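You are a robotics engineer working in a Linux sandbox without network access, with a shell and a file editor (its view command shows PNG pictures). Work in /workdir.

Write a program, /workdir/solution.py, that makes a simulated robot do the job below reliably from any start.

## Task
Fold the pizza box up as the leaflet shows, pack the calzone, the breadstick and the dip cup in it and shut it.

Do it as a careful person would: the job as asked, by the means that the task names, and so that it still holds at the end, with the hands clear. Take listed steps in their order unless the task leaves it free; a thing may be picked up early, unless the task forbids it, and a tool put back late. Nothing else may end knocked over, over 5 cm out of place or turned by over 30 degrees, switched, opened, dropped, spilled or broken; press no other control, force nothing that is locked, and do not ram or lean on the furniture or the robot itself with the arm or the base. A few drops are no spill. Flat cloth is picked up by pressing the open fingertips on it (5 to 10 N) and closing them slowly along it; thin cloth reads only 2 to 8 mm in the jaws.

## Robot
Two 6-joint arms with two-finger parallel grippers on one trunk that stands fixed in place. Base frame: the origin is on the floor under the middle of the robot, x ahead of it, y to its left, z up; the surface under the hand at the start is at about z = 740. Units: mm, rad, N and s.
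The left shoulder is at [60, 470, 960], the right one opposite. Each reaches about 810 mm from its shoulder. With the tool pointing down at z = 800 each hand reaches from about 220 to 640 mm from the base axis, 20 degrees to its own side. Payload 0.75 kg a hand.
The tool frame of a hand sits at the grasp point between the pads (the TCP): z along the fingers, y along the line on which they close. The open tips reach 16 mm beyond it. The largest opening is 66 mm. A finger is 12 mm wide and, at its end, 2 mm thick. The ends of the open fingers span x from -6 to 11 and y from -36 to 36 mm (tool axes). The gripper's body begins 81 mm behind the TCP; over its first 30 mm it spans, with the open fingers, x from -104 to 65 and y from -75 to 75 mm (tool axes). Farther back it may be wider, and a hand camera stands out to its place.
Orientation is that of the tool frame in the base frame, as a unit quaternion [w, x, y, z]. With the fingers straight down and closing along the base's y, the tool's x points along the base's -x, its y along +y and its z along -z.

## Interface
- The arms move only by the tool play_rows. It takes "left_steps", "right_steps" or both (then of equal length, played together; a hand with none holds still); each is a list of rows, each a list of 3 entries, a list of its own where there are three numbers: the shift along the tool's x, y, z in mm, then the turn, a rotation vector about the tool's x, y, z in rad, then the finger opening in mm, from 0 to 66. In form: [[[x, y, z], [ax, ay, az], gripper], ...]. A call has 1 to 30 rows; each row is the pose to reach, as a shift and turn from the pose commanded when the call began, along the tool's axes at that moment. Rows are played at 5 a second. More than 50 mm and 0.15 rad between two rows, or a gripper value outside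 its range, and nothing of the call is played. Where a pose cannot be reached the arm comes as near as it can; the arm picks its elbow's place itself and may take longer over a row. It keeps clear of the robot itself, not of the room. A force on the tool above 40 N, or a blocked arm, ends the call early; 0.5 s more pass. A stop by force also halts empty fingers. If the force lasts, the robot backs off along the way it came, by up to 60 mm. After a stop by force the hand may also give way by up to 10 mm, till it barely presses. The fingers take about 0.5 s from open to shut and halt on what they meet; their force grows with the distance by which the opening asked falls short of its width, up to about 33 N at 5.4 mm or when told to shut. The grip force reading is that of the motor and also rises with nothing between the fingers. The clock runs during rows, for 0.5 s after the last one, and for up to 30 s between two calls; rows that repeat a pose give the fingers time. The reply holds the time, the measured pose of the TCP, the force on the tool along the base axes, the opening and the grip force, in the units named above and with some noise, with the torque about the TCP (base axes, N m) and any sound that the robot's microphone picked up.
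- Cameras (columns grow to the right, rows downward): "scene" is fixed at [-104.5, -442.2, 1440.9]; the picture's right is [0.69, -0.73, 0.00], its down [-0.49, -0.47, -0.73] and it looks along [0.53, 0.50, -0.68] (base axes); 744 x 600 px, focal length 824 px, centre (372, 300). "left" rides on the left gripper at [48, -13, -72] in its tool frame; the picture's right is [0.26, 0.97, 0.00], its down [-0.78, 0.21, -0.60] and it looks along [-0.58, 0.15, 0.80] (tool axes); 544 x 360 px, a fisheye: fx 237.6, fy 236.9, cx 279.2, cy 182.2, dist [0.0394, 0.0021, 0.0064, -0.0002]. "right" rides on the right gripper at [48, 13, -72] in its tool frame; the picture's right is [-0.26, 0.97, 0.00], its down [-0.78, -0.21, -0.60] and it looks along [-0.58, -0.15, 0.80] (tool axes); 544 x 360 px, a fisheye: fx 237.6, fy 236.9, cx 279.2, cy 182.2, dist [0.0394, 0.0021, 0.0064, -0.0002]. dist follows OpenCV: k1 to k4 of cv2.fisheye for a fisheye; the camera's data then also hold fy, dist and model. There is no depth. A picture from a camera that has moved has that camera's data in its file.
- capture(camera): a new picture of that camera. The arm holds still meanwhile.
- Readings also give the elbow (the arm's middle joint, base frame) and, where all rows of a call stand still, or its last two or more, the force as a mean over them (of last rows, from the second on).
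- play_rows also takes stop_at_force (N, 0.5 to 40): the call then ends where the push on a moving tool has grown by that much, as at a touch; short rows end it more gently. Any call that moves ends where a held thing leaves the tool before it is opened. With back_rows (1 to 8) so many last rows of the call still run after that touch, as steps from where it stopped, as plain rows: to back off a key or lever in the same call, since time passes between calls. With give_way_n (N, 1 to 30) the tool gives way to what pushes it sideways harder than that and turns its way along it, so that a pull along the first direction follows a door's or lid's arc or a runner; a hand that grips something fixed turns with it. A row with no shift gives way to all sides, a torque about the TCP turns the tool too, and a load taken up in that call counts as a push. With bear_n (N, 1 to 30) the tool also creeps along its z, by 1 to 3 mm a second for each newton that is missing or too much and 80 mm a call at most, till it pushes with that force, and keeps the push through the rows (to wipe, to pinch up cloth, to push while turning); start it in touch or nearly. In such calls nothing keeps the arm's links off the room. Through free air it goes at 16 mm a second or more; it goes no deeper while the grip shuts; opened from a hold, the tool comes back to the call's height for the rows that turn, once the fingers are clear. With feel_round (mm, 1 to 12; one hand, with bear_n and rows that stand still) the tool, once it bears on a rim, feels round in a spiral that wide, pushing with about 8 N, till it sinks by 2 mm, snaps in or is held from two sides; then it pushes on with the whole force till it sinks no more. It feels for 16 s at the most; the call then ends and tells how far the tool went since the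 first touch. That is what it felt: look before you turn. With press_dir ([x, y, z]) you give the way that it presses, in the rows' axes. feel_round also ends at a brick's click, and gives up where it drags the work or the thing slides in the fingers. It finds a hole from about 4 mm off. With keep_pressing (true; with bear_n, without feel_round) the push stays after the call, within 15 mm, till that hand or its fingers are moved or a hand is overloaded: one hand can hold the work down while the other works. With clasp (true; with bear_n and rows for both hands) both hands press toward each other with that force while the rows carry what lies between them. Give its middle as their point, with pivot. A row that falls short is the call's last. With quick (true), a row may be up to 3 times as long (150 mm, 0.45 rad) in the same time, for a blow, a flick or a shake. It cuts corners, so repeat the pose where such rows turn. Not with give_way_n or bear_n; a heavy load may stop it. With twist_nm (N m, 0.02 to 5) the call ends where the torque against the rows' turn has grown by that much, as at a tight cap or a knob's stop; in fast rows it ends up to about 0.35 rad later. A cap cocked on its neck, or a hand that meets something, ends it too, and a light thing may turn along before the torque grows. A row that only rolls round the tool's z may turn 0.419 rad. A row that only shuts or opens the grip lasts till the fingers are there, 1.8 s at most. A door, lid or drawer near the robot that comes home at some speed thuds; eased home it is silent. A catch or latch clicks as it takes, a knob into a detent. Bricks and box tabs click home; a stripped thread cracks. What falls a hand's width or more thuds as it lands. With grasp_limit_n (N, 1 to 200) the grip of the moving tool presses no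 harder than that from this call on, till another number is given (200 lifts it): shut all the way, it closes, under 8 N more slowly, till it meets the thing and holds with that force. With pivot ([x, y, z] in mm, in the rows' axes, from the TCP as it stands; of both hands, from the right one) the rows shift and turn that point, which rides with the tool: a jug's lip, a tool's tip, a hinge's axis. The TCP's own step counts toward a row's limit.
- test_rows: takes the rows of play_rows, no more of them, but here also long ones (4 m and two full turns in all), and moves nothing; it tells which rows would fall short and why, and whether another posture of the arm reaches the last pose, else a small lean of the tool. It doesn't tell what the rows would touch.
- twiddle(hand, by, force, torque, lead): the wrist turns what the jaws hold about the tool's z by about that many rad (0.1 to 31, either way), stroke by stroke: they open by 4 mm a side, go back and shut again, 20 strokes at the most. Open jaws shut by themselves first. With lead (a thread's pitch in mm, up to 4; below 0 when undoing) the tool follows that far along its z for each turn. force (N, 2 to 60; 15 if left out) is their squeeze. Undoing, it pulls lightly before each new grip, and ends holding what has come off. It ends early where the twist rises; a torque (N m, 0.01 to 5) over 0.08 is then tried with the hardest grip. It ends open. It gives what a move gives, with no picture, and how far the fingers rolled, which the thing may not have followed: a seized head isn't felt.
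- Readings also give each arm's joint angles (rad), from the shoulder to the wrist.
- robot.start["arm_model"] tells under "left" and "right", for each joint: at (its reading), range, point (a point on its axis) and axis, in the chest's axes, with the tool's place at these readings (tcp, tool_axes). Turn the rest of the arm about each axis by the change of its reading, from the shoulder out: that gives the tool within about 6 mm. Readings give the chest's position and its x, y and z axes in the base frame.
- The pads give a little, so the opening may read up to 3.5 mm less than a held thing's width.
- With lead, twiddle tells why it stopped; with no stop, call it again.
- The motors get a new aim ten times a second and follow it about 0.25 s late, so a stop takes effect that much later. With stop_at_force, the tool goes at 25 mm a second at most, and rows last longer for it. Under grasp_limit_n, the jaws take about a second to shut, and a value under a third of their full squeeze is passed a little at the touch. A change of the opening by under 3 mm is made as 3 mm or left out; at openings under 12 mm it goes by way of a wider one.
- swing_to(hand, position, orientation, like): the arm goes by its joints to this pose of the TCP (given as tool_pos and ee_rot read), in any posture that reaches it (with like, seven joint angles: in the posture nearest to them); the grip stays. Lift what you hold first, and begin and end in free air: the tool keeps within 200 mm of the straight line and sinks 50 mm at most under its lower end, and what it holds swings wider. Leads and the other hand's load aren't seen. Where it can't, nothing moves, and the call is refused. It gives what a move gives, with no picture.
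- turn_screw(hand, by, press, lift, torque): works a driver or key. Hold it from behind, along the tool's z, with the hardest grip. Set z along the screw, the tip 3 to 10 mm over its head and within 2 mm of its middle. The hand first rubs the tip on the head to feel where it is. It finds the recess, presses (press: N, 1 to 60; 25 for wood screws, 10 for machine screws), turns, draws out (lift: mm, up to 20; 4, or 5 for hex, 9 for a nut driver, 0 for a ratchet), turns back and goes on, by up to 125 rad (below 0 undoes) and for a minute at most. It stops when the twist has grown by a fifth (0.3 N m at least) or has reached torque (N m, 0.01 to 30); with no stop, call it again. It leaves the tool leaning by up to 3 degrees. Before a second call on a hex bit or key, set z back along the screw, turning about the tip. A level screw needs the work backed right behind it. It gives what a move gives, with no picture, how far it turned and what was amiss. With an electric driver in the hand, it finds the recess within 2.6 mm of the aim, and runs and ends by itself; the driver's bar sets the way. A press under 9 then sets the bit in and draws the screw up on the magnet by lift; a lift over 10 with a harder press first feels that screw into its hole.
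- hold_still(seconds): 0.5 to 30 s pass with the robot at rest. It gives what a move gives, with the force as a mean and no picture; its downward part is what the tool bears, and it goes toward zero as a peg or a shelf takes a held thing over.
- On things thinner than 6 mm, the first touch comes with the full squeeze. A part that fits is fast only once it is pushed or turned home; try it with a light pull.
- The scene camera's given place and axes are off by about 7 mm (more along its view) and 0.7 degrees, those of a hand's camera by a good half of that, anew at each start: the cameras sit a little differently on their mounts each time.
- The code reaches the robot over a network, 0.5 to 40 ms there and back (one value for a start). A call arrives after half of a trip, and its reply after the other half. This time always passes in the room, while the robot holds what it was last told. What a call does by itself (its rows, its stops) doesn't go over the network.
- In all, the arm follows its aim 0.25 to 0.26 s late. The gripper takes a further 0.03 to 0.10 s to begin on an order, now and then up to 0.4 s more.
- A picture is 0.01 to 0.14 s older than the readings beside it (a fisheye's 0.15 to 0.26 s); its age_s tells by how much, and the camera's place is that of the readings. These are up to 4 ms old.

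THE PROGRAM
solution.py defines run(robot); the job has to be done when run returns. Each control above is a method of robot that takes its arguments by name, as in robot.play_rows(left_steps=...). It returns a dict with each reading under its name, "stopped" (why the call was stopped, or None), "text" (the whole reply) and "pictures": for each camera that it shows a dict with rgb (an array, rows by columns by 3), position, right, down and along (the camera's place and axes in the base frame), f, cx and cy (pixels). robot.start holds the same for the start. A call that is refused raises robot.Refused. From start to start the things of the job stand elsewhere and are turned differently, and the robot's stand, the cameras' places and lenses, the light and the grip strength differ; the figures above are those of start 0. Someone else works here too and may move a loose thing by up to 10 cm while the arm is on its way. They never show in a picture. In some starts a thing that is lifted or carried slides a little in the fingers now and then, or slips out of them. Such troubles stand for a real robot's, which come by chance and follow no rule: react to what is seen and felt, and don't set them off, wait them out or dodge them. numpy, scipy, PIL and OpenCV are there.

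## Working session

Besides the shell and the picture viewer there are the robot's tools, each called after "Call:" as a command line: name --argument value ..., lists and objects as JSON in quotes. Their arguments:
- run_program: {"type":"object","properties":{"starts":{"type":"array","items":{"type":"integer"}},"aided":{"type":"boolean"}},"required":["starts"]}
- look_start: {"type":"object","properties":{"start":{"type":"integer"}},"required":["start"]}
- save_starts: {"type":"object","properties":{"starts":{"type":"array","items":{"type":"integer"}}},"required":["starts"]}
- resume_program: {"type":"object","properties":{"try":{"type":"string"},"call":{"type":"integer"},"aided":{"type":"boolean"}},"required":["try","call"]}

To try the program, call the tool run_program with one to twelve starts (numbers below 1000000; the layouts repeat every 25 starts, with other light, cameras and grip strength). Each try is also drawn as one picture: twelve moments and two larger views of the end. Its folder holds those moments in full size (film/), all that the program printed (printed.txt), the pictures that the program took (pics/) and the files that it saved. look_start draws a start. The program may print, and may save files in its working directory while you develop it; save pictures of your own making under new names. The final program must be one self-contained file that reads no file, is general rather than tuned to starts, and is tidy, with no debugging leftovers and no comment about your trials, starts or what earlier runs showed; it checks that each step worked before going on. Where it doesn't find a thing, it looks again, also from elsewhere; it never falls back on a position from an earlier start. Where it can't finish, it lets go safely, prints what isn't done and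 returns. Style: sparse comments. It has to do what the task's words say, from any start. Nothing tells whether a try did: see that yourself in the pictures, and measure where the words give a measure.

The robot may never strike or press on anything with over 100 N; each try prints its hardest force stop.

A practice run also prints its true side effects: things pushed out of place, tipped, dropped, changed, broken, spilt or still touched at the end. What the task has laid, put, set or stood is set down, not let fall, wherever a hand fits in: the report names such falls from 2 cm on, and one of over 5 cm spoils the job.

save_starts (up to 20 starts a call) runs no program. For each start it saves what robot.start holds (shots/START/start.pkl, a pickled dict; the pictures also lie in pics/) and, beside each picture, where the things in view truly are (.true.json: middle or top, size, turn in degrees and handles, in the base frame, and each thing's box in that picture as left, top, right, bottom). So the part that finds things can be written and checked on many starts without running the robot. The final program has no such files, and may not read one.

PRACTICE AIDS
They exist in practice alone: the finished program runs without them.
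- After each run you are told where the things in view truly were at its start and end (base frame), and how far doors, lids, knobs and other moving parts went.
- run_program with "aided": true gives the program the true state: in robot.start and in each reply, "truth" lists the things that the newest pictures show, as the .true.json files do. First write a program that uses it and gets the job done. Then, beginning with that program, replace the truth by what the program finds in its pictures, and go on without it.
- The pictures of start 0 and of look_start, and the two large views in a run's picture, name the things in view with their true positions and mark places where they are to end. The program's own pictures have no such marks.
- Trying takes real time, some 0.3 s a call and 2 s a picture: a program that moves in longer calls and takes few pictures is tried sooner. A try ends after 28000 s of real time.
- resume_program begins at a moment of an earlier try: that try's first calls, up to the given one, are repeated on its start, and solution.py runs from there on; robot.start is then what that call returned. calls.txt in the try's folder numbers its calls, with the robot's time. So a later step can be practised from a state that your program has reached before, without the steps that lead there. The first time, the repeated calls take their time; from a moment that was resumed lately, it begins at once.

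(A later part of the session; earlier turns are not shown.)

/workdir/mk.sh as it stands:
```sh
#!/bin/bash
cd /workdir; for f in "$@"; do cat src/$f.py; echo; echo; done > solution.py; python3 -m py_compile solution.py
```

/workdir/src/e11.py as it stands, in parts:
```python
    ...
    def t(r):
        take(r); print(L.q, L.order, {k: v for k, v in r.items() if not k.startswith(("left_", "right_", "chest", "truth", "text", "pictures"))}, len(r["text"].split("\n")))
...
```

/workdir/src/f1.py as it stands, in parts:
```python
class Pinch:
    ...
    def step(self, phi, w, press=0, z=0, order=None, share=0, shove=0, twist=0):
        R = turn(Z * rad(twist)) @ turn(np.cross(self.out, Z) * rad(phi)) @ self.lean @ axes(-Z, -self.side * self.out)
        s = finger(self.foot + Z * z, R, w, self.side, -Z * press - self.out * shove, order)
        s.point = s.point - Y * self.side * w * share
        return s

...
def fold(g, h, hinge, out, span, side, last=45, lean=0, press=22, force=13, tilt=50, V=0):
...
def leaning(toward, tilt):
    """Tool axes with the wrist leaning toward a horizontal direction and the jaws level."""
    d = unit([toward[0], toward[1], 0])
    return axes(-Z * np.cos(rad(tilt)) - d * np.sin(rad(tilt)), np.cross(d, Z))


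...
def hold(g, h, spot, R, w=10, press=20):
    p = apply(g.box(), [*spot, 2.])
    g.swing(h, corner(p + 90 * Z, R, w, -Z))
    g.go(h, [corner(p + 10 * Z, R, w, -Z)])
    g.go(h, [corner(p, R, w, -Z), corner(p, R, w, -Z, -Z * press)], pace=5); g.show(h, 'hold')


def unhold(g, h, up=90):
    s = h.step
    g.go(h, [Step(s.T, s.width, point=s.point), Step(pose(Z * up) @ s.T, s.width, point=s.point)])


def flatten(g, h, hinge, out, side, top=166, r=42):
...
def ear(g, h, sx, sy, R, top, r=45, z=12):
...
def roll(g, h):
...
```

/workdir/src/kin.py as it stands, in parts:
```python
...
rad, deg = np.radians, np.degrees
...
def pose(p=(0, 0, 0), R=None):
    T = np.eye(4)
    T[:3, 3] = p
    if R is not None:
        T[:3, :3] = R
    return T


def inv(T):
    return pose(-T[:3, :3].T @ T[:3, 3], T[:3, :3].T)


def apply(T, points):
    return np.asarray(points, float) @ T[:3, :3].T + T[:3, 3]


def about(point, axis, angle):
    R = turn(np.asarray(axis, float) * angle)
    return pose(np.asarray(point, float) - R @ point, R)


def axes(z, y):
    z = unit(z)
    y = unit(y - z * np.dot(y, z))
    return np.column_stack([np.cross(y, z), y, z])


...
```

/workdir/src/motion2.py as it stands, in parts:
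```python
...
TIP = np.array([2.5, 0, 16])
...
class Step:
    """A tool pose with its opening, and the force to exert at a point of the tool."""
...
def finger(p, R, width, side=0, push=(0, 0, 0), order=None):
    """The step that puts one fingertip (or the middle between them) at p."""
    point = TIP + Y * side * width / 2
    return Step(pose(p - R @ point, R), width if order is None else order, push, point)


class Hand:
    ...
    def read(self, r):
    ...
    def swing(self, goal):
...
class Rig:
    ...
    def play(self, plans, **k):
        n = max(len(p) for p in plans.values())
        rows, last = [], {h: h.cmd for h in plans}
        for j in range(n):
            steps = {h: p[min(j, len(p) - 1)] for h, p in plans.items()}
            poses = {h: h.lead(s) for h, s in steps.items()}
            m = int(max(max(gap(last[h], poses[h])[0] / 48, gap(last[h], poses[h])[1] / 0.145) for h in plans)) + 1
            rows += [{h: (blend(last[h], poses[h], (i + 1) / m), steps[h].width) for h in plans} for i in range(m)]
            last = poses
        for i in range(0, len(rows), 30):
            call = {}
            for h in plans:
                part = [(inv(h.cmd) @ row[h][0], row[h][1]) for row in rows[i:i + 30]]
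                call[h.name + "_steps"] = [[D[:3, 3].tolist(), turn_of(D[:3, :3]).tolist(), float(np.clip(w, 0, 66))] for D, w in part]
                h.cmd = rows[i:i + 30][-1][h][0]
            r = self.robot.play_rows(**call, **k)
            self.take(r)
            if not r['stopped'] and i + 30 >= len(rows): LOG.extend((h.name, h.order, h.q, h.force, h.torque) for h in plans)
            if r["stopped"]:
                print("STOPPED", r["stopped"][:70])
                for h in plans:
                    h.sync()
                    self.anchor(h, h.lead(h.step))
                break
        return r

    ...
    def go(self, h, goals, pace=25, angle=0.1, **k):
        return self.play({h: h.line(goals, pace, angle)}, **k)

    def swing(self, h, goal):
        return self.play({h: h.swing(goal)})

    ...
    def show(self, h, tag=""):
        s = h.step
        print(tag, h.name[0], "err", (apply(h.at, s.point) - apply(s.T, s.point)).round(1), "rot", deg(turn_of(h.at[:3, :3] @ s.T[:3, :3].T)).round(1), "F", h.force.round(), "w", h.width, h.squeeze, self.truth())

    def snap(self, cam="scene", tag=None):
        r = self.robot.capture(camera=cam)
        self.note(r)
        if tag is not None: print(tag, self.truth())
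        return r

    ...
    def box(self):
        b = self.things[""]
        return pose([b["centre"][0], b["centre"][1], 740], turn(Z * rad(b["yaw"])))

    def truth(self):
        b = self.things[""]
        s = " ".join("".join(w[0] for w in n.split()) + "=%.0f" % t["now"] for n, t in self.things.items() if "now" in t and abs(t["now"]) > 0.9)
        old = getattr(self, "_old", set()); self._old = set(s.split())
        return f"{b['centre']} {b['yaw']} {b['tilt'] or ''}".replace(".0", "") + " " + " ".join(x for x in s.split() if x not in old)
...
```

View /workdir/v/a.png

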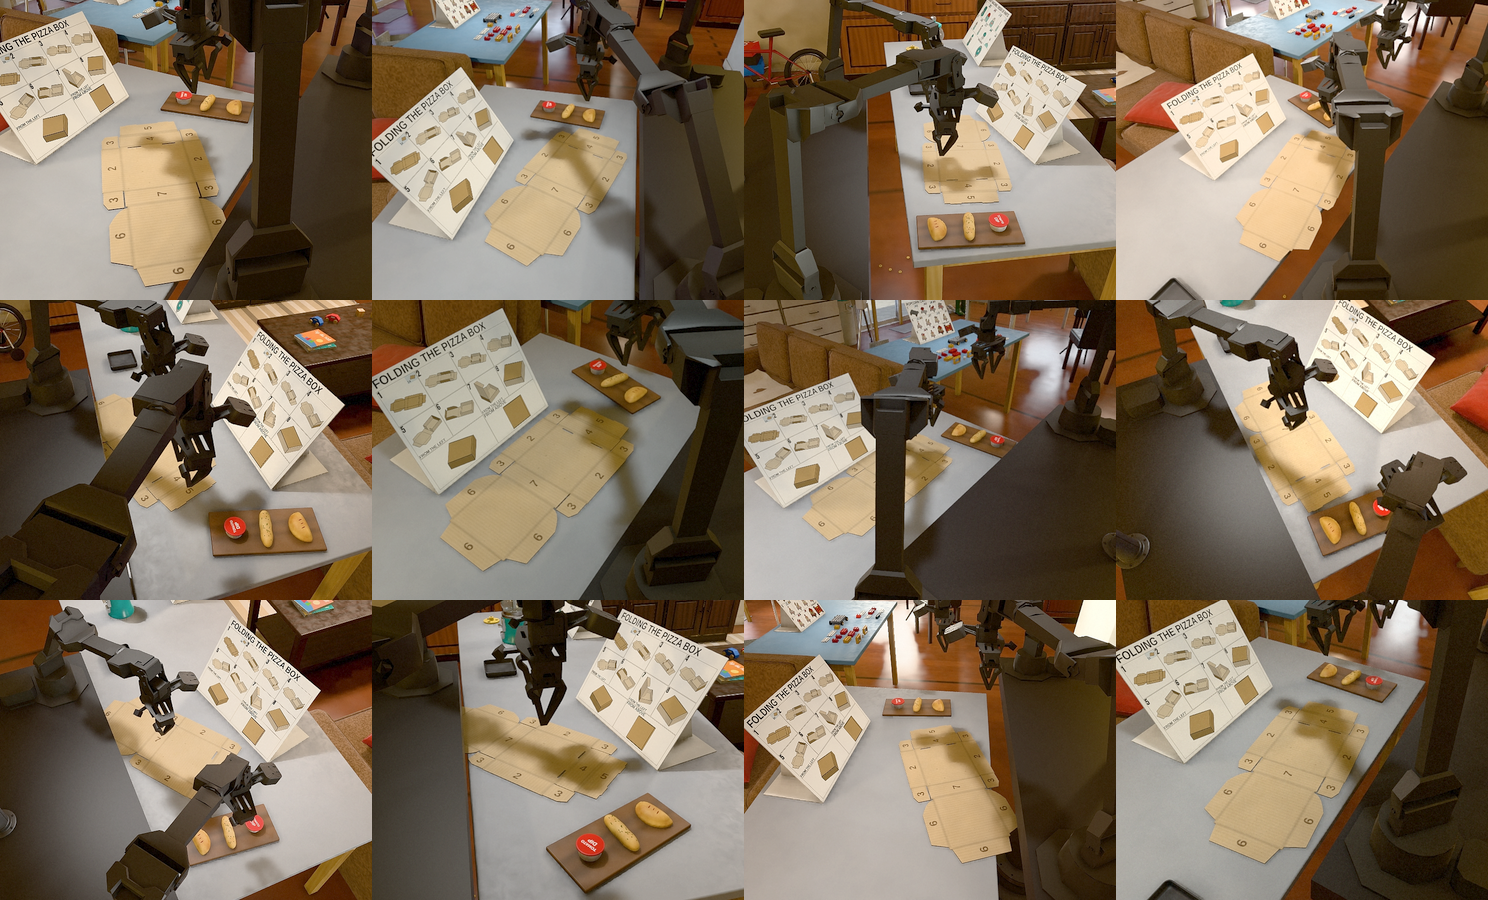

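```bash
cd /workdir; python3 - <<'E'
s=open('src/motion2.py').read()
s=s.replace('''            if r["stopped"]:
                print("STOPPED", r["stopped"][:70])''','''            short = [v for key, v in r.items() if "out of reach" in key]
            if r["stopped"] or short:
                print("STOPPED", str(r["stopped"] or short)[:90])''')
open('src/motion2.py','w').write(s)
E
cat > src/e12.py <<'E'
def run(robot):
    g = Rig(robot); L, R = g.L, g.R
    for a in (((-86.5, 0), (-1, 0), 51, 1), ((86.5, 30), (1, 0), 51, -1)):
        fold(g, L, *a)
    hold(g, R, (0, -70), leaning(g.box()[:3, :3] @ [-0.2, -1, 0], 42))
    flatten(g, L, (-86.5, 45), (-1, 0), 1, 137)
    flatten(g, L, (86.5, 45), (1, 0), -1, 137)
    for sx in (-1, 1): ear(g, L, sx, 1, leaning(g.box()[:3, 1], 30), 150)
    unhold(g, R)
    g.swing(R, finger(apply(g.box(), [0, -200, 150]), leaning(-g.box()[:3, 1], 40), 0))
    hold(g, L, (0, 25), leaning(g.box()[:3, 1], 35))
    for sx in (-1, 1): ear(g, R, sx, -1, leaning(g.box()[:3, :3] @ [-0.35, -1, 0], 45), 145)
    g.swing(R, finger(apply(g.box(), [0, -330, 200]), axes(-Z, Y), 0))
    g.snap(tag='')
E
./mk.sh kin motion2 f1 e12
```

```text
(no output)
```

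Call:
run_program --starts '[0]' --aided true

```text
start 0: the program ran to its end; ended at 164 s after 69 calls; force stops 1, the hardest at 40 N; side effects: wp box is still touched; picture: runs/021_start0/film.png
truly, at the start (base frame, mm): pizza box middle [416.0, 110.0, 741.0], turned 11.0 degrees; calzone middle [398.0, -261.0, 761.0], turned -55.0 degrees; pizza box inside top [416.0, 111.0, 743.0], turned 11.0 degrees; breadstick middle [474.0, -222.0, 760.0], turned -68.0 degrees; dip cup middle [545.0, -185.0, 762.0], turned -52.0 degrees; pizza box left side middle [306.0, 88.0, 741.0], turned to 0.0 degrees (shut 90.0, open 0.0); pizza box left front ear middle [329.0, -27.0, 741.0], turned to -0.0 degrees (shut 90.0, open 0.0); pizza box front wall middle [439.0, -5.0, 741.0], turned to -0.0 degrees (shut 90.0, open 0.0); pizza box wall top middle [445.0, -34.0, 741.0], turned to -0.0 degrees (shut 90.0, open 0.0); serving board middle [474.0, -222.0, 745.0], turned -62.0 degrees; pizza box left back ear middle [284.0, 202.0, 741.0], turned to 0.0 degrees (shut 90.0, open 0.0); pizza box inner wall middle [450.0, -62.0, 741.0], turned to 0.0 degrees (shut 90.0, open 0.0); pizza box back wall middle [394.0, 225.0, 741.0], turned to -0.0 degrees (shut 90.0, open 0.0); pizza box right side middle [526.0, 132.0, 741.0], turned to 0.0 degrees (shut 90.0, open 0.0); pizza box right front ear middle [549.0, 16.0, 741.0], turned to -0.0 degrees (shut 90.0, open 0.0); pizza box right back ear middle [503.0, 246.0, 741.0], turned to 0.0 degrees (shut 90.0, open 0.0)
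truly, at the end (base frame, mm): pizza box middle [456.0, 92.0, 741.0], turned -6.0 degrees; calzone middle [400.0, -262.0, 761.0], turned -56.0 degrees; pizza box inside top [456.0, 94.0, 743.0], turned -6.0 degrees; breadstick middle [475.0, -224.0, 760.0], turned -69.0 degrees; dip cup middle [547.0, -188.0, 762.0], turned -53.0 degrees; pizza box back wall middle [469.0, 208.0, 741.0], turned to 0.0 degrees (shut 90.0, open 0.0); pizza box right side middle [557.0, 80.0, 762.0], turned to 52.7 degrees (shut 90.0, open 0.0); pizza box right back ear middle [547.0, 179.0, 778.0], turned to 71.4 degrees (shut 90.0, open 0.0); pizza box left side middle [352.0, 104.0, 759.0], turned to 44.3 degrees (shut 90.0, open 0.0); pizza box left back ear middle [365.0, 220.0, 759.0], turned to -0.3 degrees (shut 90.0, open 0.0); pizza box front wall middle [443.0, -25.0, 742.0], turned to 0.0 degrees (shut 90.0, open 0.0); pizza box wall top middle [439.0, -53.0, 742.0], turned to -0.0 degrees (shut 90.0, open 0.0); pizza box right front ear middle [544.0, -37.0, 761.0], turned to -1.4 degrees (shut 90.0, open 0.0); pizza box left front ear middle [338.0, -13.0, 759.0], turned to -1.5 degrees (shut 90.0, open 0.0); pizza box inner wall middle [436.0, -82.0, 742.0], turned to 0.0 degrees (shut 90.0, open 0.0); pizza box lid middle [482.0, 320.0, 741.0], turned to -0.0 degrees (shut 90.0, open 0.0)
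truly, parts that move: pizza box left side turns from 90 (shut) to 0 (open) degrees: 0 at the start, 0 to 136.9 on the way, 44.3 at the end; pizza box left front ear turns from 90 (shut) to 0 (open) degrees: -0 at the start, -3.2 to -0 on the way, -1.5 at the end; pizza box front wall turns from 90 (shut) to 0 (open) degrees: -0 at the start, -0 to 0.1 on the way, 0 at the end; pizza box wall top turns from 90 (shut) to 0 (open) degrees: -0 at the start, -0 to -0 on the way, -0 at the end; pizza box left back ear turns from 90 (shut) to 0 (open) degrees: 0 at the start, -3.2 to 0 on the way, -0.3 at the end; pizza box inner wall turns from 90 (shut) to 0 (open) degrees: 0 at the start, 0 to 0 on the way, 0 at the end; pizza box back wall turns from 90 (shut) to 0 (open) degrees: -0 at the start, -0 to -0 on the way, 0 at the end; pizza box right side turns from 90 (shut) to 0 (open) degrees: 0 at the start, 0 to 134.6 on the way, 52.7 at the end
STOPPED stopped in row 3 (left hand): the force on the tool passed its limit at 40 N (the readings
stages 3 l err [ 1.  -0.5  1.2] rot [ 0.8 -1.3 -0.6] F [-14.   8.  28.] w 14.9 12.9 [410, 109, 741] 10  ls=112
stages 4 l err [0.2 0.9 3.8] rot [-0.1  0.3  0.5] F [ 3. -1. 32.] w 13.2 15.2 [402, 115, 741] 11  ls=58 rs=115
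hold r err [ 0.4  0.6 -0.8] rot [-0.2 -0.6  0.1] F [ 4.  5. 20.] w 9.7 0.1 [399, 116, 741] 10  rs=63
137 l err [-1.9  0.1 -0.9] rot [0.1 0.  0.4] F [-11.   7.   9.] w 29.4 0.1 [399, 116, 741] 10  ls=137 lfe=-3 lbe=-3
end l err [-1.3 -0.2 -1. ] rot [-0.1  0.2  0.2] F [ 0. -0. -6.] w 29.4 0.0 [399, 116, 741] 10  ls=68
137 l err [-1.5 -0.3 -0.1] rot [-0.3  0.1  0.3] F [10. -4. -2.] w 29.4 0.0 [399, 116, 741] 10  rs=135
end l err [-0.6 -0.6 -1.3] rot [ 0.3  0.3 -0.1] F [ 1. -2. -6.] w 29.4 0.0 [399, 116, 741] 10  rs=68
150 l err [ 3.6 20.1 -6.8] rot [1.2 1.2 2.3] F [-9. 24. 12.] w 0.0 14.0 [469, 80, 741] -5  ls=29
end l err [-0.7  0.1 -0.4] rot [ 0.1  0.3 -0. ] F [-0. -1. -6.] w 0.0 14.6 [468, 80, 741] -4  ls=44
150 l err [2.7 1.3 1.7] rot [-0.2 -0.3  0.2] F [-12.   7.   2.] w 0.0 14.4 [468, 80, 741] -4  rs=56 rbe=143
end l err [ 0.4  0.6 -0.9] rot [ 0.1 -0.1  0. ] F [-0. -0. -5.] w 0.0 13.9 [468, 80, 741] -4  rbe=72
hold l err [-0.9 -1.7 -0.6] rot [-0.  -0.1  0. ] F [-1.  0. 21.] w 10.0 0.0 [456, 92, 741] -6  rbe=71
145 r err [-12.4   9.1   3. ] rot [0.3 0.1 1.4] F [-3. -6.  5.] w 0.0 25.4 [456, 92, 741] -6  lfe=-2
end r err [2.9 0.  3.6] rot [ 0.2 -0.5 -0.6] F [ 2.  3. -5.] w 0.0 26.2 [456, 92, 741] -6  
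145 r err [ 6.  -2.2  5.2] rot [ 0.4 -0.4 -0.5] F [-8. -6.  5.] w 0.0 25.6 [456, 92, 741] -6  rs=53 rfe=-1
end r err [ 2.5 -1.2  3.4] rot [ 0.  -0.1 -0.5] F [ 1.  3. -5.] w 0.0 25.8 [456, 92, 741] -6  
 [456, 92, 741] -6
```

```bash
cd /workdir; ls runs/021_start0/film runs/021_start0/pics; cat runs/021_start0/calls.txt | sed -n '38,60p' | cut -c1-100
```

```text
runs/021_start0/film:
00_0s.png
01_11s.png
02_29s.png
03_43s.png
04_54s.png
05_66s.png
06_86s.png
07_99s.png
08_115s.png
09_129s.png
10_157s.png
11_164s.png

runs/021_start0/pics:
000_left.json
000_left.png
000_right.json
000_right.png
000_scene.json
000_scene.png
022_left.json
022_left.png
047_left.json
047_left.png
057_left.json
057_left.png
062_left.json
062_left.png
068_left.json
068_left.png
074_left.json
074_left.png
085_right.json
085_right.png
090_right.json
090_right.png
092_scene.json
092_scene.png
38 81.7 s play_rows
39 86.3 s play_rows
40 89.4 s play_rows
41 91.8 s play_rows
42 91.8 s capture
43 95.6 s play_rows
44 98.8 s play_rows
45 101.2 s play_rows
46 101.2 s capture
47 107.4 s play_rows
48 112.5 s play_rows
49 115.1 s play_rows
50 115.1 s capture
51 121.3 s play_rows
52 126.5 s play_rows
53 129.0 s play_rows
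54 129.1 s capture
55 131.2 s play_rows
56 133.6 s play_rows
57 134.9 s play_rows
58 136.3 s play_rows
59 138.2 s play_rows
60 142.2 s play_rows
```

View /workdir/runs/021_start0/film.png

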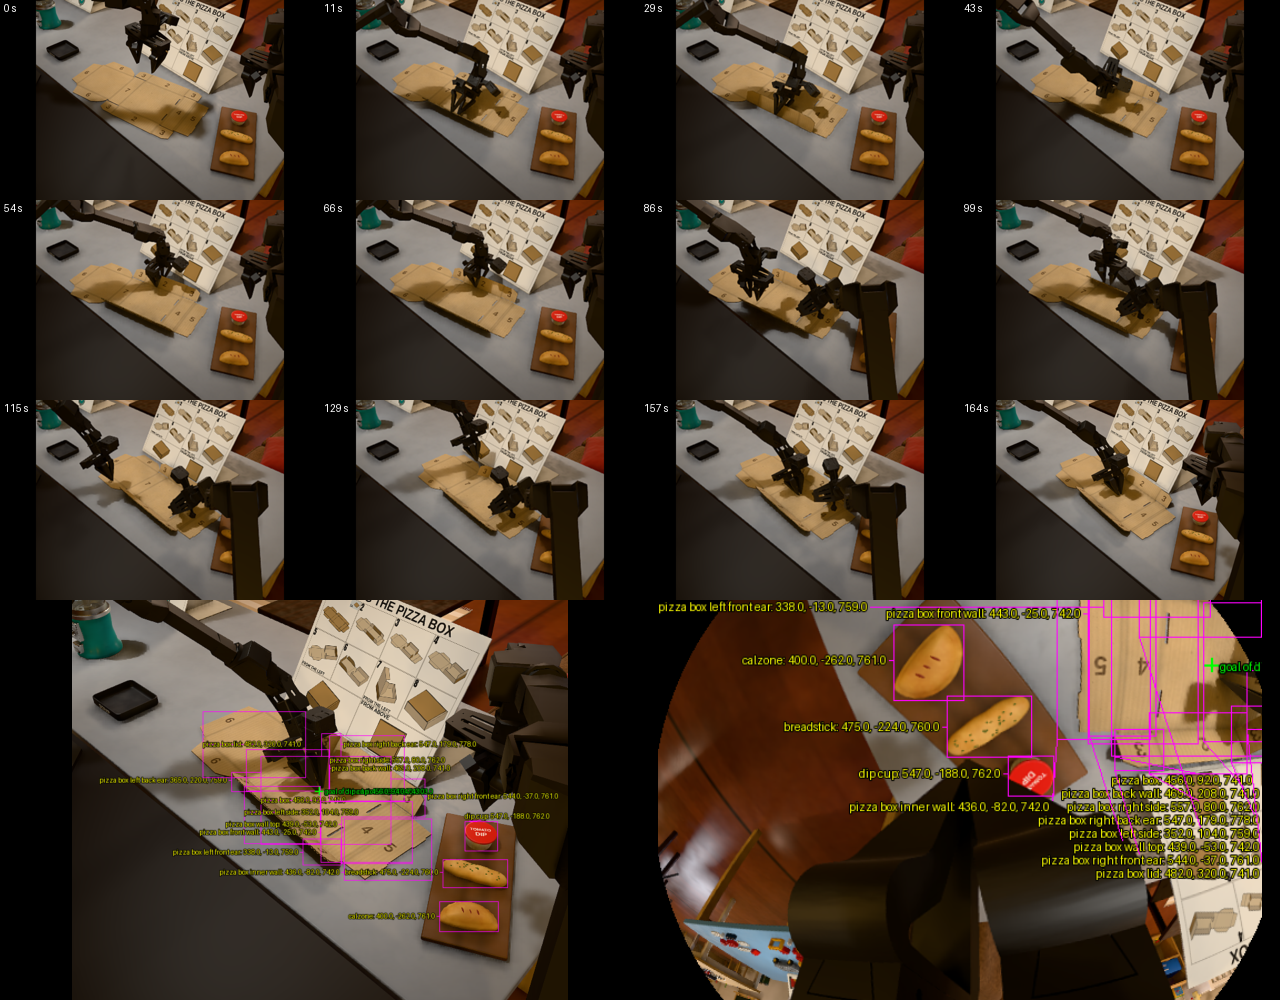

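```bash
cd /workdir; cat >> src/f1.py <<'E'


def ear(g, h, sx, sy, R, top, r=45, z=24, V=0):
    B = g.box()
    hinge = np.array([sx * 86.5, sy * 88.2, z])
    def S(a, f=0, up=0):
        d = np.array([-sx * np.sin(rad(a)), sy * np.cos(rad(a)), 0]); n = np.array([sx * np.cos(rad(a)), sy * np.sin(rad(a)), 0])
        return finger(apply(B, hinge + r * d + 8 * n + Z * up), R, 0, 0, -B[:3, :3] @ n * f)
    g.swing(h, S(-26, up=75))
    path = [S(-26), S(0), S(20, 1), S(45, 1.5), S(70, 2), S(90, 2), S(110, 2.5), S(130, 3), S(top, 3)]
    for p in (path if V else [path]):
        g.go(h, p, pace=12); g.show(h, top)
    g.go(h, [S(120, 1), S(90), S(60), S(60, up=75)], pace=20); g.snap(h.name); g.show(h, 'end')
E
cat > src/e12.py <<'E'
def run(robot):
    g = Rig(robot); L, R = g.L, g.R
    g.snap(); g.snap("left")
    R.step = Step(R.step.T, 10)
    unhold(g, R, 20)
    hold(g, R, (0, -60), leaning(g.box()[:3, :3] @ [-0.2, -1, 0], 42))
    for sx in (-1, 1): ear(g, L, sx, 1, leaning(g.box()[:3, 1], 30), 150, V=sx < 0)
    unhold(g, R)
    g.swing(R, finger(apply(g.box(), [0, -200, 150]), leaning(-g.box()[:3, 1], 40), 0))
    hold(g, L, (0, 25), leaning(g.box()[:3, 1], 35))
    for sx in (-1, 1): ear(g, R, sx, -1, leaning(g.box()[:3, :3] @ [-0.35, -1, 0], 45), 145)
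    g.swing(R, finger(apply(g.box(), [0, -330, 200]), axes(-Z, Y), 0))
    g.snap(tag='')
E
./mk.sh kin motion2 f1 e12
```

```text
(no output)
```

Call:
resume_program --try "runs/021_start0" --call 46 --aided true

```text
start 0: the program ran to its end; ended at 178 s after 40 calls; force stops 2, the hardest at 43 N; side effects: wp box is still touched; picture: runs/022_start0/film.png
truly, at the start (base frame, mm): pizza box middle [416.0, 110.0, 741.0], turned 11.0 degrees; calzone middle [398.0, -261.0, 761.0], turned -55.0 degrees; pizza box inside top [416.0, 111.0, 743.0], turned 11.0 degrees; breadstick middle [474.0, -222.0, 760.0], turned -68.0 degrees; dip cup middle [545.0, -185.0, 762.0], turned -52.0 degrees; pizza box left side middle [306.0, 88.0, 741.0], turned to 0.0 degrees (shut 90.0, open 0.0); pizza box left front ear middle [329.0, -27.0, 741.0], turned to -0.0 degrees (shut 90.0, open 0.0); pizza box front wall middle [439.0, -5.0, 741.0], turned to -0.0 degrees (shut 90.0, open 0.0); pizza box wall top middle [445.0, -34.0, 741.0], turned to -0.0 degrees (shut 90.0, open 0.0); serving board middle [474.0, -222.0, 745.0], turned -62.0 degrees; pizza box left back ear middle [284.0, 202.0, 741.0], turned to 0.0 degrees (shut 90.0, open 0.0); pizza box inner wall middle [450.0, -62.0, 741.0], turned to 0.0 degrees (shut 90.0, open 0.0); pizza box back wall middle [394.0, 225.0, 741.0], turned to -0.0 degrees (shut 90.0, open 0.0); pizza box right side middle [526.0, 132.0, 741.0], turned to 0.0 degrees (shut 90.0, open 0.0); pizza box right front ear middle [549.0, 16.0, 741.0], turned to -0.0 degrees (shut 90.0, open 0.0); pizza box right back ear middle [503.0, 246.0, 741.0], turned to 0.0 degrees (shut 90.0, open 0.0)
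truly, at the end (base frame, mm): pizza box middle [399.0, 46.0, 741.0], turned 6.0 degrees; calzone middle [400.0, -264.0, 761.0], turned -57.0 degrees; pizza box inside top [399.0, 47.0, 743.0], turned 6.0 degrees; breadstick middle [476.0, -226.0, 760.0], turned -70.0 degrees; dip cup middle [548.0, -191.0, 762.0], turned -54.0 degrees; pizza box back wall middle [387.0, 162.0, 741.0], turned to 0.0 degrees (shut 90.0, open 0.0); pizza box right side middle [495.0, 56.0, 765.0], turned to 68.5 degrees (shut 90.0, open 0.0); pizza box left side middle [302.0, 35.0, 764.0], turned to 63.5 degrees (shut 90.0, open 0.0); pizza box right back ear middle [481.0, 172.0, 765.0], turned to 1.4 degrees (shut 90.0, open 0.0); pizza box left back ear middle [290.0, 151.0, 765.0], turned to 1.1 degrees (shut 90.0, open 0.0); pizza box front wall middle [412.0, -71.0, 742.0], turned to 0.0 degrees (shut 90.0, open 0.0); pizza box right front ear middle [508.0, -61.0, 765.0], turned to -0.9 degrees (shut 90.0, open 0.0); pizza box wall top middle [415.0, -100.0, 742.0], turned to 0.0 degrees (shut 90.0, open 0.0); pizza box left front ear middle [314.0, -82.0, 764.0], turned to -0.8 degrees (shut 90.0, open 0.0); pizza box inner wall middle [418.0, -128.0, 742.0], turned to -0.0 degrees (shut 90.0, open 0.0); pizza box lid middle [375.0, 274.0, 741.0], turned to -0.0 degrees (shut 90.0, open 0.0)
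truly, parts that move: pizza box left side turns from 90 (shut) to 0 (open) degrees: 0 at the start, 0 to 136.9 on the way, 63.5 at the end; pizza box left front ear turns from 90 (shut) to 0 (open) degrees: -0 at the start, -3.2 to -0 on the way, -0.8 at the end; pizza box front wall turns from 90 (shut) to 0 (open) degrees: -0 at the start, -0 to 0.1 on the way, 0 at the end; pizza box wall top turns from 90 (shut) to 0 (open) degrees: -0 at the start, -0.1 to -0 on the way, 0 at the end; pizza box left back ear turns from 90 (shut) to 0 (open) degrees: 0 at the start, -3.2 to 1.9 on the way, 1.1 at the end; pizza box inner wall turns from 90 (shut) to 0 (open) degrees: 0 at the start, -0.1 to 0 on the way, -0 at the end; pizza box back wall turns from 90 (shut) to 0 (open) degrees: -0 at the start, -0 to -0 on the way, 0 at the end; pizza box right side turns from 90 (shut) to 0 (open) degrees: 0 at the start, 0 to 134.6 on the way, 68.5 at the end
hold r err [-0.8  0.3 -0.7] rot [-0.1 -0.1  0.3] F [ 3.  1. 21.] w 9.7 0.0 [399, 116, 741] 10  rs=68 ls=68
150 l err [-9.6 -1.8  0.5] rot [-0.   0.3 -2.2] F [-12.   9.  16.] w 0.0 14.0 [401, 114, 741] 10  ls=55 lbe=-2
150 l err [-13.6  -9.    2.1] rot [-0.8  0.3 -3.3] F [-16.   4.  15.] w 0.0 14.4 [407, 112, 741] 7  ls=56
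150 l err [-12.4  -7.9   1.8] rot [-0.7  0.6 -2.7] F [-16.   6.  15.] w 0.0 14.5 [417, 107, 741] 3  ls=54
150 l err [-9.8 -1.8  0.5] rot [-0.3  0.7 -1.3] F [-17.  10.  14.] w 0.0 14.7 [430, 101, 741] -2  ls=48 lbe=1
150 l err [-8.   4.3 -1.6] rot [ 0.3  1.1 -0.3] F [-20.  19.  17.] w 0.0 14.2 [442, 93, 741] -6  ls=43 lbe=2
150 l err [-4.9  8.3 -1.7] rot [0.4 0.9 0.3] F [-19.  22.  19.] w 0.0 14.1 [449, 88, 741] -8  ls=47 lbe=-2
150 l err [-2.   2.8  0.9] rot [0.  0.1 0.2] F [-14.  17.  18.] w 0.0 14.3 [451, 87, 741] -8  ls=58 lbe=-1
STOPPED stopped in row 2 (left hand): the force on the tool passed its limit at 43 N (the readings
150 l err [-0.   0.   0.1] rot [ 0.1  0.1 -0. ] F [-6.  4.  2.] w 0.0 0.1 [452, 87, 741] -8  ls=63 lbe=-2
150 l err [-6.4 -3.1 -0.4] rot [-0.   0.2 -0.9] F [-4.  6.  3.] w 0.0 0.1 [449, 67, 742] -1  
end l err [-0.6 -0.5 -0.3] rot [-0.2  0.1 -0.3] F [ 0. -1. -6.] w 0.0 0.0 [454, 70, 742] -4  ls=64 lbe=1
150 l err [2.9 0.5 2. ] rot [-0.2 -0.1  0. ] F [-11.   6.   3.] w 0.0 0.1 [403, 44, 742] 5  rbe=1
end l err [-1.2 -0.  -1.4] rot [ 0.   0.2 -0.2] F [ 0. -0. -5.] w 0.0 0.0 [399, 46, 741] 6  
hold l err [ 0.9 -0.4 -0.4] rot [ 0.2 -0.3  0.1] F [-3.  2. 18.] w 10.0 0.3 [399, 46, 741] 6  
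145 r err [23.7  2.5 35.3] rot [ 3.3 -2.4 -2.6] F [-5. -5.  3.] w 0.0 25.3 [399, 46, 741] 6  
end r err [28.  -9.6 31.8] rot [ 3.4 -2.4 -4. ] F [ 1.  1. -5.] w 0.0 25.8 [399, 46, 741] 6  
145 r err [ 38.2 -12.7  43.1] rot [ 3.5 -2.3 -4.4] F [-7. -6.  3.] w 0.0 25.7 [399, 46, 741] 6  
end r err [ 28.4 -16.   38.5] rot [ 3.3 -2.4 -3.6] F [ 4.  3. -6.] w 0.0 26.0 [399, 46, 741] 6  
 [399, 46, 741] 6
```

```bash
cd /workdir; cat > src/box.py <<'E'
TABLE = 740.0
CARD = 3.0


def mirrored(half):
    return half + [(-x, y) for x, y in half[::-1]]


def blank():
    """Each panel's parent, outward direction, crease distance and outline on the flat blank."""
    panels = {
        "base": (None, (0, 0), 0, mirrored([(86.5, -91.5), (86.5, 91.5)])),
        "front": ("base", (0, -1), 91.5, mirrored([(86.5, -142.6), (86.5, -91.5)])),
        "top": ("front", (0, -1), 142.6, mirrored([(83.8, -149.4), (83.8, -142.6)])),
        "inner": ("top", (0, -1), 149.4, mirrored([(80.8, -198.7), (83.8, -149.4)])),
        "back": ("base", (0, 1), 91.5, mirrored([(86.5, 91.5), (86.5, 142.8)])),
        "lid": ("back", (0, 1), 142.8, mirrored([(82, 142.8), (82, 316.2)])),
        "flap": ("lid", (0, 1), 316.2, mirrored([(77.4, 316.2), (65.5, 358.4)])),
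    }
    for s, n in ((-1, "near "), (1, "far ")):
        for name, parent, out, crease, outline in (
            ("side", "base", (s, 0), 86.5, [(86.5, -88.2), (137.6, -88.2), (137.6, 88.2), (86.5, 88.2)]),
            ("front ear", n + "side", (0, -1), 88.2,
             [(88.5, -148), (125.7, -148), (135.7, -128.2), (135.7, -88.2), (88.5, -88.2)]),
            ("back ear", n + "side", (0, 1), 88.2,
             [(88.5, 88.2), (135.7, 88.2), (135.7, 126.8), (125.7, 146.6), (88.5, 146.6)]),
            ("wing", "lid", (s, 0), 82,
             [(82, 147), (94.6, 152.6), (105.9, 163.4), (115.7, 178.2), (125.1, 196.6), (125.1, 292.3), (82, 309.4)]),
        ):
            panels[n + name] = (parent, out, crease, [(s * x, y) for x, y in outline[::s]])
    return {name: Panel(*p) for name, p in panels.items()}


class Panel:
    def __init__(self, parent, out, crease, outline):
        self.parent = parent
        self.out = np.array([*out, 0.0])
        self.along = np.cross(self.out, Z)
        self.hinge = self.out * crease + Z * CARD / 2
        self.outline = np.array(outline, float)
        self.span = (self.outline @ self.out[:2]).max() - crease

    def point(self, across, radius, height=0.0):
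        """A point of the flat blank: along the crease (as x or y), out from it and above the underside."""
        return np.abs(self.along) * across + self.hinge + self.out * radius + Z * (height - CARD / 2)

    def covers(self, points, margin=0.0):
        edge = np.roll(self.outline, -1, 0) - self.outline
        normal = edge[:, ::-1] * [1, -1] / np.linalg.norm(edge, axis=1)[:, None]
        return np.all(points[..., :2] @ normal.T - np.sum(normal * self.outline, 1) < margin, -1)


PANELS = blank()


class Box:
    def __init__(self, place, angles=None):
        self.place = place
        self.angles = {name: 0.0 for name in PANELS} | (angles or {})

    def bent(self, angles):
        return Box(self.place, self.angles | angles)

    def frame(self, name):
        """From the flat blank to the room, for one panel."""
        panel = PANELS[name]
        if panel.parent is None:
            return self.place
        return self.frame(panel.parent) @ about(panel.hinge, panel.along, rad(self.angles[name]))


def finger_points(width):
    """Points on the edges of both fingers, in the tool frame."""
    s = np.arange(0, 60, 1.5)
    return np.vstack([np.column_stack([x, side * (width / 2 + y), 16 - s])
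                      for x in (-3.5 - 0.28 * s, 8.5 + 0.17 * s) for y in (0.1 * s, 2 + 0.38 * s) for side in (-1, 1)])


def against(box, name, across, radius, R, width, clear=0.0, force=0.0):
    """The step in which the fingers touch a panel's outer face with their tips at the given spot."""
    panel, F = PANELS[name], box.frame(name)
    T = pose(apply(F, panel.point(across, radius)) - R @ TIP, R)
    points = finger_points(width)
    flat = apply(inv(F) @ T, points)
    depth = np.where(panel.covers(flat, 0.5), flat[:, 2], -np.inf)
    weight = np.exp((depth - depth.max()) / 0.5)
    T[:3, 3] -= F[:3, 2] * (depth.max() + clear)
    return Step(T, width, F[:3, 2] * force, weight @ points / weight.sum())
E
python3 - <<'E'
s=open('src/motion2.py').read()
s=s.replace('''            if r["stopped"] or short:''','''            odd = {key: v for key, v in r.items() if " " in key and not any(w in key for w in ("joint angles", "chest", "allow a turn"))}
            if odd: print("ODD", str(odd)[:400])
            if r["stopped"] or short:''')
s=s.replace('''    def truth(self):''','''    def model(self):
        names = {"front wall": "front", "wall top": "top", "inner wall": "inner", "back wall": "back", "lid flap": "flap"}
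        return Box(self.box(), {names.get(n, n).replace("left", "near").replace("right", "far").replace("lid wing", "wing"): t["now"] for n, t in self.things.items() if "now" in t})

    def truth(self):''')
open('src/motion2.py','w').write(s)
E
cat >> src/f1.py <<'E'


def ear(g, h, name, R, top, r=38, V=0):
    box = g.model()
    s = PANELS[PANELS[name].parent].out[0]
    def S(a, f=0, clear=0):
        return against(box.bent({name: a}), name, s * 114, r, R, 0, clear, f)
    start = S(0, clear=14)
    g.swing(h, Step(pose(Z * 70) @ start.T, 0))
    path = [start, S(0), S(20, 1), S(45, 1.5), S(70, 2), S(90, 2), S(110, 2.5), S(130, 3), S(top, 3)]
    for p in (path if V else [path]):
        g.go(h, p, pace=12); g.show(h, top)
    end = S(80, clear=12)
    g.go(h, [S(120, 1), S(90), end, Step(pose(Z * 70) @ end.T, 0)], pace=20); g.snap(h.name); g.show(h, 'end')
E
cat > src/e12.py <<'E'
def run(robot):
    g = Rig(robot); L, R = g.L, g.R
    g.snap(); g.snap("left")
    R.step = Step(R.step.T, 10)
    unhold(g, R, 20)
    hold(g, R, (0, -60), leaning(g.box()[:3, :3] @ [-0.2, -1, 0], 42))
    for sx in ("near", "far"): ear(g, L, sx + " back ear", leaning(g.box()[:3, 1], 20), 150, V=sx == "near")
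    unhold(g, R)
    g.swing(R, finger(apply(g.box(), [0, -200, 150]), leaning(-g.box()[:3, 1], 40), 0))
    hold(g, L, (0, 25), leaning(g.box()[:3, 1], 35))
    for sx in ("near", "far"): ear(g, R, sx + " front ear", leaning(g.box()[:3, :3] @ [-0.35, -1, 0], 42), 145, r=30)
    g.swing(R, finger(apply(g.box(), [0, -330, 200]), axes(-Z, Y), 0))
    g.snap(tag='')
E
./mk.sh kin motion2 box f1 e12
```

```text
(no output)
```

Call:
resume_program --try "runs/021_start0" --call 46 --aided true

```text
start 0: the program crashed; ended at 156 s after 34 calls; force stops 0; side effects: wp box is still touched; picture: runs/023_start0/film.png
truly, at the start (base frame, mm): pizza box middle [416.0, 110.0, 741.0], turned 11.0 degrees; calzone middle [398.0, -261.0, 761.0], turned -55.0 degrees; pizza box inside top [416.0, 111.0, 743.0], turned 11.0 degrees; breadstick middle [474.0, -222.0, 760.0], turned -68.0 degrees; dip cup middle [545.0, -185.0, 762.0], turned -52.0 degrees; pizza box left side middle [306.0, 88.0, 741.0], turned to 0.0 degrees (shut 90.0, open 0.0); pizza box left front ear middle [329.0, -27.0, 741.0], turned to -0.0 degrees (shut 90.0, open 0.0); pizza box front wall middle [439.0, -5.0, 741.0], turned to -0.0 degrees (shut 90.0, open 0.0); pizza box wall top middle [445.0, -34.0, 741.0], turned to -0.0 degrees (shut 90.0, open 0.0); serving board middle [474.0, -222.0, 745.0], turned -62.0 degrees; pizza box left back ear middle [284.0, 202.0, 741.0], turned to 0.0 degrees (shut 90.0, open 0.0); pizza box inner wall middle [450.0, -62.0, 741.0], turned to 0.0 degrees (shut 90.0, open 0.0); pizza box back wall middle [394.0, 225.0, 741.0], turned to -0.0 degrees (shut 90.0, open 0.0); pizza box right side middle [526.0, 132.0, 741.0], turned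 to 0.0 degrees (shut 90.0, open 0.0); pizza box right front ear middle [549.0, 16.0, 741.0], turned to -0.0 degrees (shut 90.0, open 0.0); pizza box right back ear middle [503.0, 246.0, 741.0], turned to 0.0 degrees (shut 90.0, open 0.0)
truly, at the end (base frame, mm): pizza box middle [400.0, 116.0, 741.0], turned 10.0 degrees; calzone middle [398.0, -261.0, 761.0], turned -55.0 degrees; pizza box inside top [399.0, 118.0, 743.0], turned 10.0 degrees; breadstick middle [474.0, -222.0, 760.0], turned -68.0 degrees; pizza box left front ear middle [342.0, 11.0, 779.0], turned to 80.4 degrees (shut 90.0, open 0.0); pizza box back wall middle [378.0, 231.0, 742.0], turned to 0.0 degrees (shut 90.0, open 0.0); pizza box right side middle [498.0, 134.0, 764.0], turned to 59.4 degrees (shut 90.0, open 0.0); pizza box right back ear middle [457.0, 224.0, 778.0], turned to 75.4 degrees (shut 90.0, open 0.0); pizza box left side middle [301.0, 98.0, 763.0], turned to 57.4 degrees (shut 90.0, open 0.0); pizza box left back ear middle [306.0, 197.0, 778.0], turned to 73.7 degrees (shut 90.0, open 0.0); pizza box front wall middle [421.0, 1.0, 742.0], turned to 0.0 degrees (shut 90.0, open 0.0); pizza box wall top middle [426.0, -28.0, 742.0], turned to -0.0 degrees (shut 90.0, open 0.0); pizza box inner wall middle [431.0, -56.0, 742.0], turned to -0.0 degrees (shut 90.0, open 0.0); pizza box right front ear middle [519.0, 18.0, 763.0], turned to -0.9 degrees (shut 90.0, open 0.0); pizza box lid middle [358.0, 342.0, 742.0], turned to -0.0 degrees (shut 90.0, open 0.0); pizza box right lid wing middle [458.0, 363.0, 742.0], turned to 0.0 degrees (shut 90.0, open 0.0)
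truly, parts that move: pizza box left side turns from 90 (shut) to 0 (open) degrees: 0 at the start, 0 to 82.8 on the way, 57.4 at the end; pizza box left front ear turns from 90 (shut) to 0 (open) degrees: -0 at the start, -0.9 to 157.8 on the way, 80.4 at the end; pizza box front wall turns from 90 (shut) to 0 (open) degrees: -0 at the start, -0 to -0 on the way, 0 at the end; pizza box wall top turns from 90 (shut) to 0 (open) degrees: -0 at the start, -0 to -0 on the way, -0 at the end; pizza box left back ear turns from 90 (shut) to 0 (open) degrees: 0 at the start, -0.9 to 146.3 on the way, 73.7 at the end; pizza box inner wall turns from 90 (shut) to 0 (open) degrees: 0 at the start, 0 to 0 on the way, -0 at the end; pizza box back wall turns from 90 (shut) to 0 (open) degrees: -0 at the start, -0 to -0 on the way, 0 at the end; pizza box right side turns from 90 (shut) to 0 (open) degrees: 0 at the start, 0 to 68.5 on the way, 59.4 at the end
.0 13.8 [399, 116, 741] 10  ls=65 lbe=109
ODD {'stops so far': '1, the hardest at 40 N'}
150 l err [-3.1 -2.3 -0.7] rot [ 0.  -0.  -0.3] F [-4.  6.  2.] w 0.0 14.2 [399, 116, 741] 10  ls=63 lbe=129
ODD {'stops so far': '1, the hardest at 40 N'}
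150 l err [-4.  -1.9 -0.5] rot [ 0.1  0.1 -0.7] F [-4.  6.  2.] w 0.0 13.9 [399, 116, 741] 10  ls=60 lbe=146
ODD {'stops so far': '1, the hardest at 40 N'}
end l err [-0.3 -0.3  0.1] rot [0.1 0.1 0. ] F [-1. -1. -7.] w 0.0 13.5 [399, 116, 741] 10  lbe=74
ODD {'stops so far': '1, the hardest at 40 N'}
ODD {'stops so far': '1, the hardest at 40 N'}
150 l err [2.6 1.1 0.5] rot [-0.  -0.   0.5] F [-9.  5.  2.] w 0.0 14.6 [399, 116, 741] 10  rs=60 rbe=150
ODD {'stops so far': '1, the hardest at 40 N'}
end l err [-1.2 -0.4 -0.2] rot [ 0.1  0.  -0.4] F [ 1. -0. -6.] w 0.0 14.3 [399, 116, 741] 10  rs=59 rbe=75
ODD {'stops so far': '1, the hardest at 40 N'}
ODD {'stops so far': '1, the hardest at 40 N'}
ODD {'stops so far': '1, the hardest at 40 N'}
ODD {'stops so far': '1, the hardest at 40 N'}
ODD {'stops so far': '1, the hardest at 40 N'}
hold l err [ 0.8  0.1 -0.5] rot [ 0.1 -0.3  0.1] F [-2.  3. 22.] w 10.0 0.7 [400, 116, 741] 10  
ODD {'stops so far': '1, the hardest at 40 N'}
ODD {'stops so far': '1, the hardest at 40 N'}
145 r err [-7.9  2.5 -1. ] rot [-0.1  0.7  0.5] F [-2. -7.  5.] w 0.0 25.7 [400, 116, 741] 10  lfe=158 ls=58
ODD {'stops so far': '1, the hardest at 40 N'}
end r err [ 1.2 -1.2  0.5] rot [ 0.1 -0.2 -0.3] F [-0.  1. -6.] w 0.0 25.7 [400, 116, 741] 10  lfe=80 ls=57
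Traceback (most recent call last):
  File "solution.py", line 569, in run
    for sx in ("near", "far"): ear(g, R, sx + " front ear", leaning(g.box()[:3, :3] @ [-0.35, -1, 0], 42), 145, r=30)
                               ~~~^^^^^^^^^^^^^^^^^^^^^^^^^^^^^^^^^^^^^^^^^^^^^^^^^^^^^^^^^^^^^^^^^^^^^^^^^^^^^^^^^^^
  File "solution.py", line 551, in ear
    g.swing(h, Step(pose(Z * 70) @ start.T, 0))
    ~~~~~~~^^^^^^^^^^^^^^^^^^^^^^^^^^^^^^^^^^^^
  File "solution.py", line 274, in swing
    return self.play({h: h.swing(goal)})
                         ~~~~~~~^^^^^^
  File "solution.py", line 205, in swing
    raise Stuck(f"{self.name} arm cannot reach {goal.T[:3, 3].round()}")
<run_path>.Stuck: right arm cannot reach [562.  16. 822.]
```

```bash
cd /workdir; sed -i 's/("joint angles", "chest", "allow a turn")/("joint angles", "chest", "allow a turn", "stops so far")/' src/motion2.py
cat >> src/f1.py <<'E'


def sweep(g, h, name, across, r, R, top, w=0, V=0, force=6):
    box = g.model(); a0 = box.angles[name]
    def S(a, f=0, clear=0):
        return against(box.bent({name: a}), name, across, r, R, w, clear, f)
    start = S(a0, clear=12)
    g.swing(h, Step(pose(Z * 70) @ start.T, w))
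    path = [start] + [S(a, force * min(1, (a - a0) / 40)) for a in np.linspace(a0, top, 6)]
    for p in (path if V else [path]):
        g.go(h, p, pace=12); g.show(h, top)
    end = S(a0 + 5, clear=12)
    g.go(h, [S(top * .7 + a0 * .3, 1), S(top * .3 + a0 * .7), end, Step(pose(Z * 70) @ end.T, w)], pace=20); g.snap(h.name); g.show(h, 'end')
E
cat > src/e12.py <<'E'
def run(robot):
    g = Rig(robot); L, R = g.L, g.R
    g.snap(); g.snap("left")
    R.step = Step(R.step.T, 10)
    unhold(g, R, 20)
    hold(g, R, (0, -60), leaning(g.box()[:3, :3] @ [-0.2, -1, 0], 42))
    for sx in ("near", "far"): ear(g, L, sx + " back ear", leaning(g.box()[:3, 1], 20), 150)
    unhold(g, R, 30)
    hold(g, R, (0, -125), leaning(g.box()[:3, :3] @ [-0.1, -1, 0], 42))
    for sx in ("near", "far"): ear(g, L, sx + " front ear", leaning(g.box()[:3, 1], 25), 150, r=45)
    sweep(g, L, "near side", 0, 35, leaning(g.box()[:3, 1], 20), 100)
    sweep(g, L, "far side", 0, 35, leaning(g.box()[:3, 1], 20), 100)
    unhold(g, R)
    g.swing(R, finger(apply(g.box(), [0, -330, 200]), axes(-Z, Y), 0))
    g.snap(tag='')
E
./mk.sh kin motion2 box f1 e12
```

```text
(no output)
```

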